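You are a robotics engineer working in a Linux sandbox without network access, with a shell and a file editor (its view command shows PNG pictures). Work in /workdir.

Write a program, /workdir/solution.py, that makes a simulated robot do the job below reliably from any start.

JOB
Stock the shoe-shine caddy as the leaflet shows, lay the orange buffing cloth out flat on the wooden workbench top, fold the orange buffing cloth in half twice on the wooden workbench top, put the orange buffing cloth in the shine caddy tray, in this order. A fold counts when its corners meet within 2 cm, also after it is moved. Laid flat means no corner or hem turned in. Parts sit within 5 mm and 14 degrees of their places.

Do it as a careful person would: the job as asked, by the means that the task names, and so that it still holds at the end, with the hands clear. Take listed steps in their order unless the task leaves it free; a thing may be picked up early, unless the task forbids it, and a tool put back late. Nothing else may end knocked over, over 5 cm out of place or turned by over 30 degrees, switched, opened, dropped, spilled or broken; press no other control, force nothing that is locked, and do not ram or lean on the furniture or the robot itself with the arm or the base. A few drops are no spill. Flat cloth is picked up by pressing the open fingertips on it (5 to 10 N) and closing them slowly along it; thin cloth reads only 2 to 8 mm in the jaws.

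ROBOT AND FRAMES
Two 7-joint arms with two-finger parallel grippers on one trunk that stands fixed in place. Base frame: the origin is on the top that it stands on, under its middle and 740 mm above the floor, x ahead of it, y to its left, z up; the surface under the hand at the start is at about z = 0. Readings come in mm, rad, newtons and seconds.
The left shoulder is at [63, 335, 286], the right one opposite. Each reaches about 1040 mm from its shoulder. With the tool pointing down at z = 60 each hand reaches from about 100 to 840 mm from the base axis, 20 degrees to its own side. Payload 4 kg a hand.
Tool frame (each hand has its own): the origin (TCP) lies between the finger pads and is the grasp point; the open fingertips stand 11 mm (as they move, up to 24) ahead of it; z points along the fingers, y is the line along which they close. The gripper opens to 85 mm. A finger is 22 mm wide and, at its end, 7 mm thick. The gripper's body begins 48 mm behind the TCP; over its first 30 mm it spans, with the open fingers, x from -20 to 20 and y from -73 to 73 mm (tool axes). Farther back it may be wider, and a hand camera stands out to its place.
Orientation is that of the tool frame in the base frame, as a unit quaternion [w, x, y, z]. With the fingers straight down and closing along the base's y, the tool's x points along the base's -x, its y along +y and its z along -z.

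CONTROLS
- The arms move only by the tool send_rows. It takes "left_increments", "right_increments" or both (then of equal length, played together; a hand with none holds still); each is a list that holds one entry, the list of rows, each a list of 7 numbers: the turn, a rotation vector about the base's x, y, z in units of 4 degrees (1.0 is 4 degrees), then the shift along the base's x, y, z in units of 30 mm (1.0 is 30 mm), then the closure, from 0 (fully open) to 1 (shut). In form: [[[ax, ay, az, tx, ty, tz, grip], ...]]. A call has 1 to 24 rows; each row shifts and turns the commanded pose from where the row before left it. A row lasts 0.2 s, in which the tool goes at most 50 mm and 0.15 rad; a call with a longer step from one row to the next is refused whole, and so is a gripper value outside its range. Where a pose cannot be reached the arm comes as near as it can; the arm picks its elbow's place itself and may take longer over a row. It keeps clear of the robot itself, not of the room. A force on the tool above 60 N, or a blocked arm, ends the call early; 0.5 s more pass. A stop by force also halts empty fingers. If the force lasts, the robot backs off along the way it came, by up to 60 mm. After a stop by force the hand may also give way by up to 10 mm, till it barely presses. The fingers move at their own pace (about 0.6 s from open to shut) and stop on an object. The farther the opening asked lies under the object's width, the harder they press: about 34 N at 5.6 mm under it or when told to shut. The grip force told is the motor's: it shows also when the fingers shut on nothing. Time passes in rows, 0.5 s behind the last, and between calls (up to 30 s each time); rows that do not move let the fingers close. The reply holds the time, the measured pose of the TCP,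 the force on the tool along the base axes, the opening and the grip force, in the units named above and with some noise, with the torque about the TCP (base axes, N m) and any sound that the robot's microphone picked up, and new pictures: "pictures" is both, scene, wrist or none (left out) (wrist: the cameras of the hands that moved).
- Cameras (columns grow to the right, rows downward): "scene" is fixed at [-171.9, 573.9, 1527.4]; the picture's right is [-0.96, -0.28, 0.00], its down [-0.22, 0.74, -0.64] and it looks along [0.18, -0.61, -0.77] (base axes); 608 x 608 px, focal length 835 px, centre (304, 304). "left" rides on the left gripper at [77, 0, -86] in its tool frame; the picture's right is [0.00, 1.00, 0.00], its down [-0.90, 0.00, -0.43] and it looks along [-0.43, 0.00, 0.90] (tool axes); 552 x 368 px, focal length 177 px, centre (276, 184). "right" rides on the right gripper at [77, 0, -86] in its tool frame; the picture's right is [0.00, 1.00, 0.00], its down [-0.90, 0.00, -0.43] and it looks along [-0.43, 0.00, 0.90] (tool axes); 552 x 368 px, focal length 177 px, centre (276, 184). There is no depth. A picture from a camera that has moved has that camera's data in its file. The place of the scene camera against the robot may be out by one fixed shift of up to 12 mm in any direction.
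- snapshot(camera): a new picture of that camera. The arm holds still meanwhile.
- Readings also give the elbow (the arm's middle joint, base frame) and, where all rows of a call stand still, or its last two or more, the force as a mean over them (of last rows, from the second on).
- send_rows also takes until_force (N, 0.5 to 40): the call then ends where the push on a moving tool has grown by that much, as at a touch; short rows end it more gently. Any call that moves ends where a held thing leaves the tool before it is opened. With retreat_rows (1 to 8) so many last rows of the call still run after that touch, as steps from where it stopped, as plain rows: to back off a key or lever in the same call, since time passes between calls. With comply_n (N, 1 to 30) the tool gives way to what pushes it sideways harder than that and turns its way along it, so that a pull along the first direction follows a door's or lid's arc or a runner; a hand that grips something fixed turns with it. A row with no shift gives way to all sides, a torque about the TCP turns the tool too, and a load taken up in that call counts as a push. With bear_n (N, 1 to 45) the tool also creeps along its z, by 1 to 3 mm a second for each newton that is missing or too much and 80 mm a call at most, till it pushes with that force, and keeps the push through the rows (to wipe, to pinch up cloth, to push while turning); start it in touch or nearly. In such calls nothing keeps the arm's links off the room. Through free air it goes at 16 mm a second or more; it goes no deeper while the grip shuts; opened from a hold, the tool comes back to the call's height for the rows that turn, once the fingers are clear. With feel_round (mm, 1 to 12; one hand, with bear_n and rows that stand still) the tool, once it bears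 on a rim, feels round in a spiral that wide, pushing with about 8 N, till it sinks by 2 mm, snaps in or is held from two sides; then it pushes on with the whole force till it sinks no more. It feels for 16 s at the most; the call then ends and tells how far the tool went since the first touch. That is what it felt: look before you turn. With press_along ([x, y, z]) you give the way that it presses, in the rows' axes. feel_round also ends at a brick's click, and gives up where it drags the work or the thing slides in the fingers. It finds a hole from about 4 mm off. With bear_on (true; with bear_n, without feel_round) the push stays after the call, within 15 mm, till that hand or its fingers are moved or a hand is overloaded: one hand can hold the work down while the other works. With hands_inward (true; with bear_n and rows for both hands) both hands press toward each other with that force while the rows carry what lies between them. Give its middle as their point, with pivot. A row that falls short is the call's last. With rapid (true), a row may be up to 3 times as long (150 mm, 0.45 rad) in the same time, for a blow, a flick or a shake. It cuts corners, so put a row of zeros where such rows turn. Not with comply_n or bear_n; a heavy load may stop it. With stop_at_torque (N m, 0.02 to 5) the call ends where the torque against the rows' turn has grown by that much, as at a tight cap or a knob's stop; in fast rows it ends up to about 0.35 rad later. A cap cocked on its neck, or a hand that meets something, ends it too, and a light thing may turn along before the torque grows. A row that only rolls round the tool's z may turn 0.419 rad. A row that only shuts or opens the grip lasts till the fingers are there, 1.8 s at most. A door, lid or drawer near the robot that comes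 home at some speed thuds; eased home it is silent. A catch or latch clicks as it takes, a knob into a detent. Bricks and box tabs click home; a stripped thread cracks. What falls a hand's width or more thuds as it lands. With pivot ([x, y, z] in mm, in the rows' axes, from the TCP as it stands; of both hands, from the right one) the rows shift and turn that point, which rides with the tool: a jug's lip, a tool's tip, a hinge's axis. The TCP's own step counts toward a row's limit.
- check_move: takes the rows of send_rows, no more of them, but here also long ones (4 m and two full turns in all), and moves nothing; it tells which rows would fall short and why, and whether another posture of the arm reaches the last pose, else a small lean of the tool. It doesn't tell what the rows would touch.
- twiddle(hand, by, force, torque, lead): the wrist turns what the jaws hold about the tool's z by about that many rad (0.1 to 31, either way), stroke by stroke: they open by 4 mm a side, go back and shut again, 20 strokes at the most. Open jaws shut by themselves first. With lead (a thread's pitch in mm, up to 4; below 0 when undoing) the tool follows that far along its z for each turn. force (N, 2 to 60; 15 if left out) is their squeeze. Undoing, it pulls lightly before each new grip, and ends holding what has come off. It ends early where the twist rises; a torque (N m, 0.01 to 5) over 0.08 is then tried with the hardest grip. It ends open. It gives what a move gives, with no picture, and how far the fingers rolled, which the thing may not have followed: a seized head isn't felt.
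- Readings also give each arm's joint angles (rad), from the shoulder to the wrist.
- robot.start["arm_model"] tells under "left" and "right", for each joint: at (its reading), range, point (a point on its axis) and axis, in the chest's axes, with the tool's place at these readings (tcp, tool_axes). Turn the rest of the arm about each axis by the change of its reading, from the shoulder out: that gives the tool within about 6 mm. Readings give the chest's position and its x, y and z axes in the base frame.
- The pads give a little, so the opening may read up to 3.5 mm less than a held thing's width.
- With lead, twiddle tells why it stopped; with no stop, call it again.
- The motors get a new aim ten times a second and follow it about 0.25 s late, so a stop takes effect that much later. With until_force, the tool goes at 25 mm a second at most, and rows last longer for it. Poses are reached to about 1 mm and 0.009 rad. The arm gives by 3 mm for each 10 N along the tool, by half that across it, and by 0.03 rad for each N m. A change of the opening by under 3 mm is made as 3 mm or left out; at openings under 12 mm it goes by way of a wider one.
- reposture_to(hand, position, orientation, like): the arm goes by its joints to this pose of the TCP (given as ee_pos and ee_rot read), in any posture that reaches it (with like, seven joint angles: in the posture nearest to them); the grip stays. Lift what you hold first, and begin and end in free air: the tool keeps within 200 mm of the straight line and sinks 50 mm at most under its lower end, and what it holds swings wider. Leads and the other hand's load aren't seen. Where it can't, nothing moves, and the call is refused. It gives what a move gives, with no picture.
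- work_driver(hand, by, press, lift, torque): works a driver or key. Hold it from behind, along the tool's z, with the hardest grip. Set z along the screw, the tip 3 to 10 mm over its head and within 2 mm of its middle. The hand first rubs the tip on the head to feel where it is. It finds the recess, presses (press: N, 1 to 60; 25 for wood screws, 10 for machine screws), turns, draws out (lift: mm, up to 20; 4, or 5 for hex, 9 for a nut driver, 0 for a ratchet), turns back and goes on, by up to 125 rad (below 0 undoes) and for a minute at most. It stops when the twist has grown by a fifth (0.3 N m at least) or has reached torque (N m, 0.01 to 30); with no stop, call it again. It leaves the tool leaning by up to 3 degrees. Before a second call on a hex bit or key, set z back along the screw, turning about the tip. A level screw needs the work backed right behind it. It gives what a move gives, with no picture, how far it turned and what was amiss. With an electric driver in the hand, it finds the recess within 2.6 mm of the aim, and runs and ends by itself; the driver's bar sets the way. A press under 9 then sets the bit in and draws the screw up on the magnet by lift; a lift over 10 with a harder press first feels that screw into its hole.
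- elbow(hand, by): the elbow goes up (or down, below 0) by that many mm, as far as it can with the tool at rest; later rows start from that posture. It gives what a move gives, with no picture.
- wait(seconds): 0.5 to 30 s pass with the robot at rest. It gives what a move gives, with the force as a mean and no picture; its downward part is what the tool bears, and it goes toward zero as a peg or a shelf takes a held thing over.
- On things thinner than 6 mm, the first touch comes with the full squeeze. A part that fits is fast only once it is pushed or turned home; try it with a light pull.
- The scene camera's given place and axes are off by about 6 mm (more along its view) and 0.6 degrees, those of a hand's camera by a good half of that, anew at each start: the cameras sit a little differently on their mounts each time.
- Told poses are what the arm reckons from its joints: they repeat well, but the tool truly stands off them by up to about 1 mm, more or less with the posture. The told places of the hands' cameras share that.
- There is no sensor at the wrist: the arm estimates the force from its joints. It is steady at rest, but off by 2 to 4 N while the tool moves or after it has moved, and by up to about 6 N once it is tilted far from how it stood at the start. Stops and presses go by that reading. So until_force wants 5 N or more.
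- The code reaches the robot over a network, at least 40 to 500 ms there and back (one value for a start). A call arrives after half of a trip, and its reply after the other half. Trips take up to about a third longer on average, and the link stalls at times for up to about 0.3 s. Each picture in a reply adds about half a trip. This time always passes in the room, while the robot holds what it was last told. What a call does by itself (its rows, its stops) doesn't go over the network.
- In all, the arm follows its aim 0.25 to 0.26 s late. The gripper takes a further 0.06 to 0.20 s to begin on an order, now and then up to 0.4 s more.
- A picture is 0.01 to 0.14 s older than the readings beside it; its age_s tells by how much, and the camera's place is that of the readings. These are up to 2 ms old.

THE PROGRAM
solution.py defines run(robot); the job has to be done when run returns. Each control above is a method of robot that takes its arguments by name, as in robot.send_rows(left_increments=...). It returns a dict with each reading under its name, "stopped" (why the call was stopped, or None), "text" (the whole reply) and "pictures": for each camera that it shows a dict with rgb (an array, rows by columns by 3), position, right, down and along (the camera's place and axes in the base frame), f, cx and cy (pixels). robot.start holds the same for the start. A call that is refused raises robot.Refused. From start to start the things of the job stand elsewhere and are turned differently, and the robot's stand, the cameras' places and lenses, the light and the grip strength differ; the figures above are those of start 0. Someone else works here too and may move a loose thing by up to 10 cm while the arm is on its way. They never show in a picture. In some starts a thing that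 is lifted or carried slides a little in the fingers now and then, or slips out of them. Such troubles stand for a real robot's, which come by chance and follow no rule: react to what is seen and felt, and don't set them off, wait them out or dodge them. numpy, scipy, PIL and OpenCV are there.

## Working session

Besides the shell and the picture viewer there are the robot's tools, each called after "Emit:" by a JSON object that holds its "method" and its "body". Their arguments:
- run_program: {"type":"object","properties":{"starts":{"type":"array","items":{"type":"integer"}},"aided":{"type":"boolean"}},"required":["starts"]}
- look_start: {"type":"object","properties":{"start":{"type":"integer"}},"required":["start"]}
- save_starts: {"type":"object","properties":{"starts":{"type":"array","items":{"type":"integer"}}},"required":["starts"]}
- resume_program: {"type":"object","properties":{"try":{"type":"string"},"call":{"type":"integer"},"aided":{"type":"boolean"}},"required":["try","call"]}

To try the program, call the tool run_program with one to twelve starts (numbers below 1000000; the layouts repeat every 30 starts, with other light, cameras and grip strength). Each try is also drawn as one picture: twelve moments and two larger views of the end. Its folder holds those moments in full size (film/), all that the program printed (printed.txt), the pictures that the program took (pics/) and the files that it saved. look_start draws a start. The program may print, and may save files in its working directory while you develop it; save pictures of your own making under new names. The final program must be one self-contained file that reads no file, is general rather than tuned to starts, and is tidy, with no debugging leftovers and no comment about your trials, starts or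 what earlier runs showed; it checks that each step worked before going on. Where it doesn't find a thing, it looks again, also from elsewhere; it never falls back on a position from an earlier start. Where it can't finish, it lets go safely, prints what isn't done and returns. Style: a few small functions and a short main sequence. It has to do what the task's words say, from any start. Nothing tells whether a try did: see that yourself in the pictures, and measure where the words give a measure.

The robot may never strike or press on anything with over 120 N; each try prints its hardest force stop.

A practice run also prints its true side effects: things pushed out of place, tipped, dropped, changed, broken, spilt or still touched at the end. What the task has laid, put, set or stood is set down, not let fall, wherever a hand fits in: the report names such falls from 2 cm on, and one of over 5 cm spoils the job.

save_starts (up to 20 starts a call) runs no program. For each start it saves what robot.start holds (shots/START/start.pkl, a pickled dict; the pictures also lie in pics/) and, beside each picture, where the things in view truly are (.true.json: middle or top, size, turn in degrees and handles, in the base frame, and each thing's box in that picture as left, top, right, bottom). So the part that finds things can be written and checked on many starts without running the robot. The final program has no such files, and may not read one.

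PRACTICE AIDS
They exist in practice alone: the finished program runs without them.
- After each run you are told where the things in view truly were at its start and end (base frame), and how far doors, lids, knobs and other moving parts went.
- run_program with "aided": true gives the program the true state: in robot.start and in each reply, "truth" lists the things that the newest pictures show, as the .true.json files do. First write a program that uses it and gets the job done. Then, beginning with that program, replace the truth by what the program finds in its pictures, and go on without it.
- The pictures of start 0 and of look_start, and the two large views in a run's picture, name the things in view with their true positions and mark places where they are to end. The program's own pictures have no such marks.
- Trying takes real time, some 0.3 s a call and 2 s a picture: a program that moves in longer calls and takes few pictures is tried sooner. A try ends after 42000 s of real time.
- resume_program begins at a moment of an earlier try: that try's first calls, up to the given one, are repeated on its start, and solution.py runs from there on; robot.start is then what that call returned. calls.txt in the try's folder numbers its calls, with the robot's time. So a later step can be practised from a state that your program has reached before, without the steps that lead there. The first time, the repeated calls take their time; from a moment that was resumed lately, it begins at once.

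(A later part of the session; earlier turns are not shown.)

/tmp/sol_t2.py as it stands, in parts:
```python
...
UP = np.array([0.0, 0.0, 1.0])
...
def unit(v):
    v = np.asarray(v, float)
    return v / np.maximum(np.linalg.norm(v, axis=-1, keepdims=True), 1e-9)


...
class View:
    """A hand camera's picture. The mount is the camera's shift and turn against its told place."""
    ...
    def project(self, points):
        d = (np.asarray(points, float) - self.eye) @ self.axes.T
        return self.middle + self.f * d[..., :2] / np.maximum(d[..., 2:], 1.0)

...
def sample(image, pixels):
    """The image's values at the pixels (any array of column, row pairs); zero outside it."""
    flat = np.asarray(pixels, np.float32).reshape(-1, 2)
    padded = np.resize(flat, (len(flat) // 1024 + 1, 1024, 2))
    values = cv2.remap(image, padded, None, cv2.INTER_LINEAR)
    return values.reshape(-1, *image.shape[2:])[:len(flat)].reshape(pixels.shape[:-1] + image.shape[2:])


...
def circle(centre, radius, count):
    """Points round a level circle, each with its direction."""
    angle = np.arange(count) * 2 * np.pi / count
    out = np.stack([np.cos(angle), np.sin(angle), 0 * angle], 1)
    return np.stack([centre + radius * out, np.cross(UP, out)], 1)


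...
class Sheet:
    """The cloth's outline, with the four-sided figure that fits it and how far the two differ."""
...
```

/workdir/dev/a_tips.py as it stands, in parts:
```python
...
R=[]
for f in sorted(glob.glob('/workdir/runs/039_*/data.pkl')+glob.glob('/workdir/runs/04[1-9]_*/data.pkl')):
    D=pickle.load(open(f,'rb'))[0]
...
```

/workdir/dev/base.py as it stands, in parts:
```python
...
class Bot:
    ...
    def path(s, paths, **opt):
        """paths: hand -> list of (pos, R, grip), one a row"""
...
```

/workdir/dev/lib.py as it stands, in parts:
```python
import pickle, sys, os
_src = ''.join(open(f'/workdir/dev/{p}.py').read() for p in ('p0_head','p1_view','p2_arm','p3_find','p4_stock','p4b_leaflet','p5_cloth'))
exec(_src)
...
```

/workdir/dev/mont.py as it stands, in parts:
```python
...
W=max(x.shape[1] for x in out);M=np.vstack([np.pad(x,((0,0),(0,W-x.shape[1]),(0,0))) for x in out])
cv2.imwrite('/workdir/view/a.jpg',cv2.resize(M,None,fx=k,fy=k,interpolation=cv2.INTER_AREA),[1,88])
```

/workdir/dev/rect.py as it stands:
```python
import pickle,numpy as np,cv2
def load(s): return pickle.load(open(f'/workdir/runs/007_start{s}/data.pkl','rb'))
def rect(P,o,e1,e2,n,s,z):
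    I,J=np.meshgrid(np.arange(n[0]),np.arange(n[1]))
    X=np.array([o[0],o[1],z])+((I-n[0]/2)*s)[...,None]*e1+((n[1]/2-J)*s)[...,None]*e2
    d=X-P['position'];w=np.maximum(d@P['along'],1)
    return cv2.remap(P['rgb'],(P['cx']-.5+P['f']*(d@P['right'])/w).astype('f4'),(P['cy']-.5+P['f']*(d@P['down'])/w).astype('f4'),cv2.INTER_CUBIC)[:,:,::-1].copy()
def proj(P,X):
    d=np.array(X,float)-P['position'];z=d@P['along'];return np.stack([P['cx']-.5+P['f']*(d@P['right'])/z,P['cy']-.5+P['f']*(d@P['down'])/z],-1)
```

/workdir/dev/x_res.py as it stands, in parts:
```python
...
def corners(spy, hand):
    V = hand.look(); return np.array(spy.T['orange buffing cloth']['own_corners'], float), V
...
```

```bash
cd /workdir && for f in runs/041_*/moves.txt; do grep -B1 -A1 -H "leant\|blocked\|refused" $f | sed 's/runs.041_//;s/.moves.txt//' | cut -c1-260; done; grep -h -A1 'hand short' runs/041_*/moves.txt | cut -c1-250 | head -12; sed -n '/^class Bench/,/^class Kind/p' dev/p3_find.py
```

```text
start12-163 340.6 smooth_held_hem<flatten send   l[425.5, 60.1, 77.1] F[2, -1, 0] g0.0 q[0.2, 0.6, -0.4, 1.9, 0.2, 0.5, 1.7] r[556.0, -83.3, 77.6] F[-2, 2, 0] g0.0 q[0.4, 0.8, 0.1, 1.5, -0.4, 0.8, -2.4]
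start12:#   ! 342.4 the left upper arm leant on something, up to 41 N
start12-164 342.4 smooth_held_hem<flatten send   l[422.5, 65.1, 35.6] F[1, 0, -2] g0.0 q[0.2, 0.7, -0.4, 2.0, 0.2, 0.4, 1.7] r[561.7, -90.6, 30.2] F[-1, 1, 1] g0.0 q[0.4, 0.9, 0.1, 1.5, -0.4, 0.7, -2.4]
start12:#   ! 343.9 the left upper arm leant on something, up to 43 N
start12-165 343.9 smooth_held_hem<flatten send {'bear_n': 5}  l[422.9, 63.5, 28.7] F[2, 0, 1] g0.0 q[0.2, 0.7, -0.4, 2.0, 0.2, 0.4, 1.7] r[561.8, -89.4, 27.0] F[-3, 0, 6] g0.0 q[0.4, 0.9, 0.1, 1.5, -0.4, 0.7, -2.4]
start12:#   ! 345.4 the left upper arm leant on something, up to 65 N
start12:#   ! 345.4 stopped in row 4 (left hand): the arm was blocked (upper arm on something outside); the commanded pose is now the measured one
start12-166 345.4 stroke_apart<smooth_held_hem send {'bear_n': 5} STOP l[419.8, 65.1, 26.3] F[1, -1, -1] g0.0 q[0.2, 0.7, -0.4, 2.0, 0.2, 0.3, 1.7] r[566.2, -91.8, 26.6] F[-2, 2, 1] g0.0 q[0.4, 0.9, 0.1, 1.5, -0.4, 0.7, -2.4]
start12:#   ! 346.9 the left upper arm leant on something, up to 18 N
start12-167 346.9 stroke_apart<smooth_held_hem send   l[419.1, 65.6, 55.5] F[2, 0, -1] g0.0 q[0.2, 0.7, -0.4, 2.0, 0.2, 0.4, 1.7] r[566.6, -92.1, 57.5] F[-3, 1, -1] g0.0 q[0.4, 0.8, 0.1, 1.5, -0.4, 0.8, -2.4]
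--
start12-172 367.5 swing<get_ready repo   r[430.1, -260.5, 333.5] F[-2, 1, -1] g0.0 q[0.2, 0.2, 0.0, 1.6, -0.0, 1.4, -1.0]
start12:#   ! refused reposture_to it found no way there; nothing moved
start12-173 367.5 can_move<swing chec  
start5-260 536.0 swing<get_ready repo   r[330.5, -291.9, 333.6] F[0, -1, 0] g37.0 q[0.0, -0.1, 0.1, 1.9, -0.2, 1.4, -1.2]
start5:#   ! refused reposture_to it found no way there; nothing moved
start5-261 536.0 can_move<swing chec  
--
start5-288 591.7 swing<get_ready repo   r[360.3, -280.1, 334.4] F[0, 1, 0] g36.3 q[0.3, -0.0, 0.1, 1.8, 0.0, 1.4, -0.6]
start5:#   ! refused reposture_to it found no way there; nothing moved
start5-289 591.7 can_move<swing chec  
#   ! 80.0 right hand short: row 3 (row 3: joint 4 at its end (1 is at the shoulder); short by 14.0 mm and 0.0 rad)
42 80.0 slide_leaflet<run send   r[696.5, -363.8, 94.1] F[-2, 0, 2] g70.8 q[-0.2, 1.5, -1.4, 0.0, 1.2, 2.0, -0.7]
--
#   ! 72.0 right hand short: row 1 (row 1: joint 4 at its end (1 is at the shoulder); short by 8.0 mm and 0.0 rad)
42 72.0 slide_leaflet<run send   r[697.3, -379.9, 76.9] F[0, 0, 1] g69.9 q[-0.2, 1.5, -0.1, 0.0, -0.2, 2.0, -0.7]
--
#   ! 77.1 right hand short: row 4 (row 4: joint 4 at its end (1 is at the shoulder); short by 9.0 mm and 0.0 rad)
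41 77.1 slide_leaflet<run send   r[506.1, -791.2, 64.8] F[0, 0, -1] g70.5 q[-0.9, 1.5, -0.0, 0.0, -0.3, 2.0, -0.7]
#   ! 78.0 right hand short: row 1 (row 1: joint 4 at its end (1 is at the shoulder); short by 9.0 mm and 0.0 rad)
42 78.0 slide_leaflet<run send   r[505.8, -792.8, 68.8] F[1, -1, 0] g70.5 q[-0.9, 1.5, -0.0, 0.0, -0.3, 2.0, -0.7]
--
#   ! 93.7 right hand short: row 2 (row 2: joint 4 at its end (1 is at the shoulder); short by 10.0 mm and 0.0 rad)
class Bench:
    """What stands on the bench, as solids to keep clear of, and the middle of the room between the caddy and the shirt."""

    def __init__(self, hands, views, wood, caddy, leaflet):
        def box(u, v, top):
            return Solid(caddy.world([np.mean(u), np.mean(v), 0]), [np.ptp(u) / 2, np.ptp(v) / 2, top], caddy.axes)

        bare = np.max([view.at(coloured(view, wood, 'wood'), PLAN.points) for view in views], axis=0) > 0.6
        bare = largest_patch(ndimage.binary_opening(bare, iterations=4))
        blue = pooled(views, [coloured(view, wood, 'blue') for view in views], PLAN.points) > 0.3
        (start, near, _), (end, wall, _) = np.percentile(caddy.local(PLAN.points[bare]), [0.05, 99.95], axis=0)
        start = min(start, caddy.local(hands[0].shoulder)[0] - 45)
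        self.wood, self.caddy, self.top = wood, caddy, box((start, end), (near, wall), 9).distance(PLAN.points) < 0
        shirt = Heap(largest_patch(ndimage.binary_opening(blue & self.top & ~bare, iterations=3)))
        self.fixed = robot_solids(hands) + [
            shirt, box((-2000, 2000), (wall, 2000), 2000), box((min(end, 530) + 20, 2000), (-2000, 2000), 2000),
            box((-2000, 2000), (-2000, near - 230), 2000), box((-2000, start - 45), (wall - 300, 2000), 2000),
            box((-120, 230), (-155, 155), 12), box((-112, 112), (-146, -70), BLOCK_TOP),
            box((-112, 112), (-74.7, -67.7), RIM), box((-112, 112), (139, 146), RIM),
            box((-112, -105), (-74, 146), RIM), box((105, 112), (-74, 146), RIM)]
        strips = caddy.world([[(u, v, 50) for v in np.arange(wall - 470, wall - 100, 10)] for u in range(-120, -600, -5)])
        width = 5 * len(list(takewhile(lambda strip: shirt.distance(strip).min() > 0, strips)))
        self.middle = caddy.world([-120 - max(width, 360) / 2, wall - 290, 0])
        self.furnish(leaflet, [])

    def part(self, kind):
        return next((part for part in self.parts if part.kind is kind), None)

    def others(self, kind):
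        return [part for part in self.parts if part.kind is not kind]

    def furnish(self, leaflet, parts):
        self.leaflet, self.parts = leaflet, parts
        self.standing = self.fixed + [plate_of(leaflet)]
        self.solids = self.standing + [part.solid() for part in parts]


# ---------------------------------------------------------------- the parts

class Kind:
```

```bash
cd /workdir && grep -E "^1(4[4-9]|5[0-9]|6[0-3]) " runs/041_start12/moves.txt | sed 's/ r\[.*//' | cut -c1-150; python3 - <<'E'
import re,glob,numpy as np
for s in (2,12,22,1,3,5,8,14,26):
    B=s in(2,12,22);o,y=((410,-558),-np.pi/4) if B else ((145,-535),-np.pi/2);vs=[]
    for l in open(f'/workdir/runs/041_start{s}/moves.txt'):
        m=re.search(r' l\[[^]]*\] F\[[^]]*\] g\S+ q\[([^]]*)\]',l)
        if m:
            q=eval(m[1]);e=np.array([63+421*np.sin(q[1])*np.cos(q[0]),335-421*np.sin(q[1])*np.sin(q[0])])-o
            vs.append((round(-e[0]*np.sin(y)+e[1]*np.cos(y)),q[2]))
    print(s,sorted(vs)[-12:])
E
```

```text
144 313.4 swing<get_ready repo   l[330.9, 1.1, 333.3] F[1, 0, 0] g35.7 q[0.7, 0.2, -0.0, 1.6, -0.2, 1.2, 1.4]
145 313.4 can_move<get_ready chec  
146 315.5 press_on<pinch_up send   l[315.1, 5.7, 103.8] F[2, 0, 0] g35.7 q[0.9, 0.5, -0.0, 1.9, 0.0, 0.7, 1.2]
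147 317.0 press_on<pinch_up send   l[315.9, 3.9, 29.8] F[2, 0, 0] g35.7 q[0.9, 0.7, -0.0, 2.0, 0.1, 0.5, 1.2]
148 318.5 press_on<pinch_up send {'bear_n': 8}  l[315.5, 4.4, 24.5] F[0, 2, 9] g36.3 q[0.9, 0.7, -0.0, 2.0, 0.1, 0.5, 1.2]
149 320.5 pinch_up<lay_down send {'bear_n': 8}  l[330.8, -6.0, 25.4] F[-1, 2, 7] g2.4 q[0.9, 0.7, -0.0, 1.9, 0.1, 0.5, 1.2]
150 321.6 pinch_up<lay_down send   l[330.9, -3.7, 36.0] F[4, 1, -1] g2.4 q[0.9, 0.7, -0.0, 1.9, 0.1, 0.6, 1.2]
151 321.6 look<note snap {'camera': 'right'} 
152 326.6 lay_down<flatten send   l[298.3, -109.3, 363.8] F[2, 0, -1] g2.4 q[0.7, 0.3, -0.4, 1.3, 0.0, 1.3, 1.3]
153 328.6 tauten<lay_down send {'until_force': 7}  l[289.8, -98.4, 364.3] F[4, -3, 0] g2.4 q[0.7, 0.3, -0.4, 1.4, 0.0, 1.3, 1.3]
154 329.5 lay_down<flatten send   l[289.9, -99.5, 364.1] F[4, -2, 0] g2.4 q[0.7, 0.3, -0.4, 1.4, 0.0, 1.3, 1.3]
155 331.2 lay_down<flatten send   l[289.9, -99.4, 364.4] F[4, -2, -1] g2.4 q[0.7, 0.3, -0.4, 1.4, 0.0, 1.3, 1.3]
156 331.2 look<note snap {'camera': 'right'} 
157 334.3 lay_down<flatten send {'rapid': True}  l[402.9, 14.2, 56.1] F[3, -1, 1] g2.4 q[0.3, 0.7, -0.4, 1.9, 0.2, 0.5, 1.6]
158 336.0 lay_down<flatten send   l[438.4, 48.4, 43.5] F[1, 0, 0] g2.4 q[0.2, 0.7, -0.4, 1.9, 0.2, 0.5, 1.7]
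159 336.0 look<note snap {'camera': 'right'} 
160 337.6 lay_down<flatten send   l[426.2, 60.4, 41.2] F[1, 0, 0] g36.3 q[0.2, 0.7, -0.4, 1.9, 0.2, 0.4, 1.7]
161 339.0 lay_down<flatten send   l[425.7, 60.2, 77.3] F[2, -1, 0] g36.3 q[0.2, 0.6, -0.4, 1.9, 0.2, 0.5, 1.7]
162 339.0 look<note snap {'camera': 'right'} 
163 340.6 smooth_held_hem<flatten send   l[425.5, 60.1, 77.1] F[2, -1, 0] g0.0 q[0.2, 0.6, -0.4, 1.9, 0.2, 0.5, 1.7]
2 [(453, -0.2), (453, -0.2), (453, -0.2), (453, -0.1), (453, -0.1), (453, -0.1), (462, -0.2), (462, -0.1), (471, -0.2), (479, -0.2), (479, -0.2), (488, -0.2)]
12 [(475, -0.1), (475, -0.1), (488, -0.3), (513, -0.4), (517, -0.4), (517, -0.4), (536, -0.4), (536, -0.4), (536, -0.4), (536, -0.4), (536, -0.4), (536, -0.4)]
22 [(462, -0.1), (462, -0.1), (462, -0.1), (462, -0.1), (463, -0.5), (475, -0.3), (475, -0.1), (488, -0.4), (488, -0.3), (488, -0.3), (488, -0.1), (500, -0.3)]
1 [(228, -0.3), (228, -0.3), (228, -0.3), (228, -0.2), (228, -0.2), (229, -0.2), (229, -0.2), (229, -0.2), (242, -0.3), (247, -0.2), (247, -0.2), (247, -0.2)]
3 [(242, -0.2), (242, -0.2), (242, -0.2), (242, -0.2), (242, -0.2), (247, -0.3), (247, -0.3), (247, -0.3), (247, -0.3), (247, -0.3), (247, -0.3), (247, -0.2)]
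5 [(244, -0.4), (244, -0.3), (244, -0.3), (247, -0.4), (247, -0.3), (247, -0.3), (247, -0.2), (247, -0.2), (247, -0.2), (247, -0.2), (247, -0.2), (264, -0.4)]
8 [(242, -0.2), (242, -0.1), (247, -0.4), (247, -0.4), (247, -0.4), (247, -0.3), (247, -0.3), (247, -0.3), (247, -0.3), (247, -0.3), (247, -0.2), (247, -0.1)]
14 [(242, -0.3), (242, -0.3), (242, -0.2), (242, -0.2), (242, -0.2), (247, -0.2), (247, -0.2), (247, -0.2), (247, -0.2), (247, -0.2), (247, -0.2), (247, -0.2)]
26 [(247, -0.3), (247, -0.3), (247, -0.3), (247, -0.3), (247, -0.3), (247, -0.3), (247, -0.2), (247, -0.2), (247, -0.2), (247, -0.2), (262, -0.3), (264, -0.3)]
```

```bash
cd /workdir && cat > dev/a_corner.py <<'E'
import sys; sys.path.insert(0,'/workdir/dev')
from lib import *
ims=[]
for f in sorted(glob.glob('/workdir/runs/039_*/data.pkl')):
    D,mount=pickle.load(open(f,'rb'))[:2]
    for d in D:
        if d['tag']=='flat' and d['open']>0.92:
            S=Sheet(d['ring']);v=View(*d['views'][0],mount)
            for k in range(4):
                c=S.corners[k];j=np.linalg.norm(d['K']-c,axis=1).argmin();a=unit(S.corners[(k+1)%4]-c);b=np.cross(UP,a)
                I,J=np.meshgrid(np.arange(-12,98),np.arange(-12,98));X=c+I[...,None]*a+J[...,None]*b
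                im=sample(v.picture['rgb'],v.project(X))[:,:,::-1].copy();q=d['K'][j]-c
                cv2.circle(im,(int(q@a+12),int(q@b+12)),2,(255,0,0),-1)
                cv2.putText(im,f"b{S.blunt[k]:.0f} z{d['K'][j][2]:.0f} {S.lacking[k]:.0f},{S.lacking[k-1]:.0f}",(2,106),0,.38,(255,255,255),1)
                ims.append((np.linalg.norm(q[:2]),S.blunt[k],im))
print(len(ims));A=np.array([i[:2] for i in ims]);print(np.histogram2d(A[:,0],A[:,1],[[0,5,8,11,15,20,30,99],[0,3,5,7,9,12,16,99]])[0])
ims=[i[2] for i in sorted(ims,key=lambda i:i[0]) if i[0]>9];ims=ims[::max(1,len(ims)//60)][:70];ims+=[0*ims[0]]*(-len(ims)%14)
cv2.imwrite('/workdir/view/a.jpg',np.vstack([np.hstack(ims[i:i+14]) for i in range(0,len(ims),14)]))
E
python3 dev/a_corner.py
```

```text
64
[[5. 8. 8. 0. 1. 0. 0.]
 [3. 1. 3. 5. 2. 0. 0.]
 [0. 1. 1. 4. 1. 2. 0.]
 [1. 0. 0. 3. 0. 2. 1.]
 [1. 0. 0. 0. 1. 0. 2.]
 [0. 0. 1. 0. 0. 2. 1.]
 [0. 0. 0. 0. 0. 0. 4.]]
```

View /workdir/view/a.jpg

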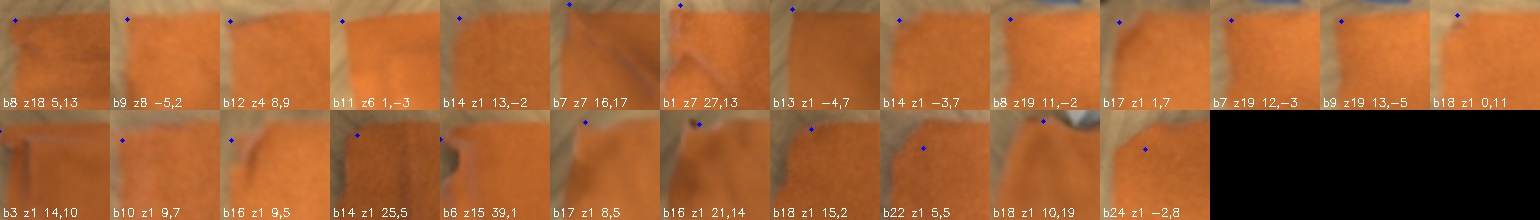

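```bash
cd /workdir && cat > dev/a_peek.py <<'E'
import sys; sys.path.insert(0,'/workdir/dev')
from lib import *
import collections
ims=[];C=collections.Counter()
for f in sorted(glob.glob('/workdir/runs/039_*/data.pkl')):
    D,mount=pickle.load(open(f,'rb'))[:2]
    for d in D:
        C[d['tag']]+=1
        if d['tag']=='flat' and d['open']>0.92:
            S=Sheet(d['ring']);v=View(*d['views'][0],mount)
            k=S.blunt.argmax();c=S.corners[k];j=np.linalg.norm(d['K']-c,axis=1).argmin();p=v.project(d['K'][j]);q=p.round().astype(int)
            im=cv2.resize(cv2.getRectSubPix(v.picture['rgb'],(41,41),q.astype(float))[:,:,::-1],None,fx=5,fy=5,interpolation=cv2.INTER_CUBIC)
            cv2.circle(im,tuple((102+5*(p-q)).round().astype(int).tolist()),3,(255,0,0),-1);cv2.putText(im,f"{f[-12:-9]} b{S.blunt[k]:.0f} z{d['K'][j][2]:.0f}",(2,198),0,.5,(255,255,255),1);ims.append(im)
print(C);ims+=[0*ims[0]]*(-len(ims)%8)
cv2.imwrite('/workdir/view/a.jpg',np.vstack([np.hstack(ims[i:i+8]) for i in range(0,len(ims),8)]))
E
python3 dev/a_peek.py; ls runs/039_start1/ runs/039_start1/film
```

```text
Counter({'flat': 208, 'f1': 1, 'p1': 1, 'f2': 1, 'p2': 1, 'f3': 1})
runs/039_start1/:
calls.txt
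data.pkl
film.png
log.txt
moves.txt
printed.txt
solution.py
top_01flat.png
top_02flat.png
top_03flat.png
top_04flat.png
top_05flat.png
top_06flat.png
top_07flat.png
top_08flat.png
top_09flat.png
top_10flat.png
top_11flat.png
top_12flat.png
top_13flat.png
top_14flat.png
top_15flat.png
top_16flat.png
top_17flat.png
top_18flat.png
top_19flat.png
top_20flat.png
top_21flat.png
top_22flat.pngls: cannot access 'runs/039_start1/film': No such file or directory
```

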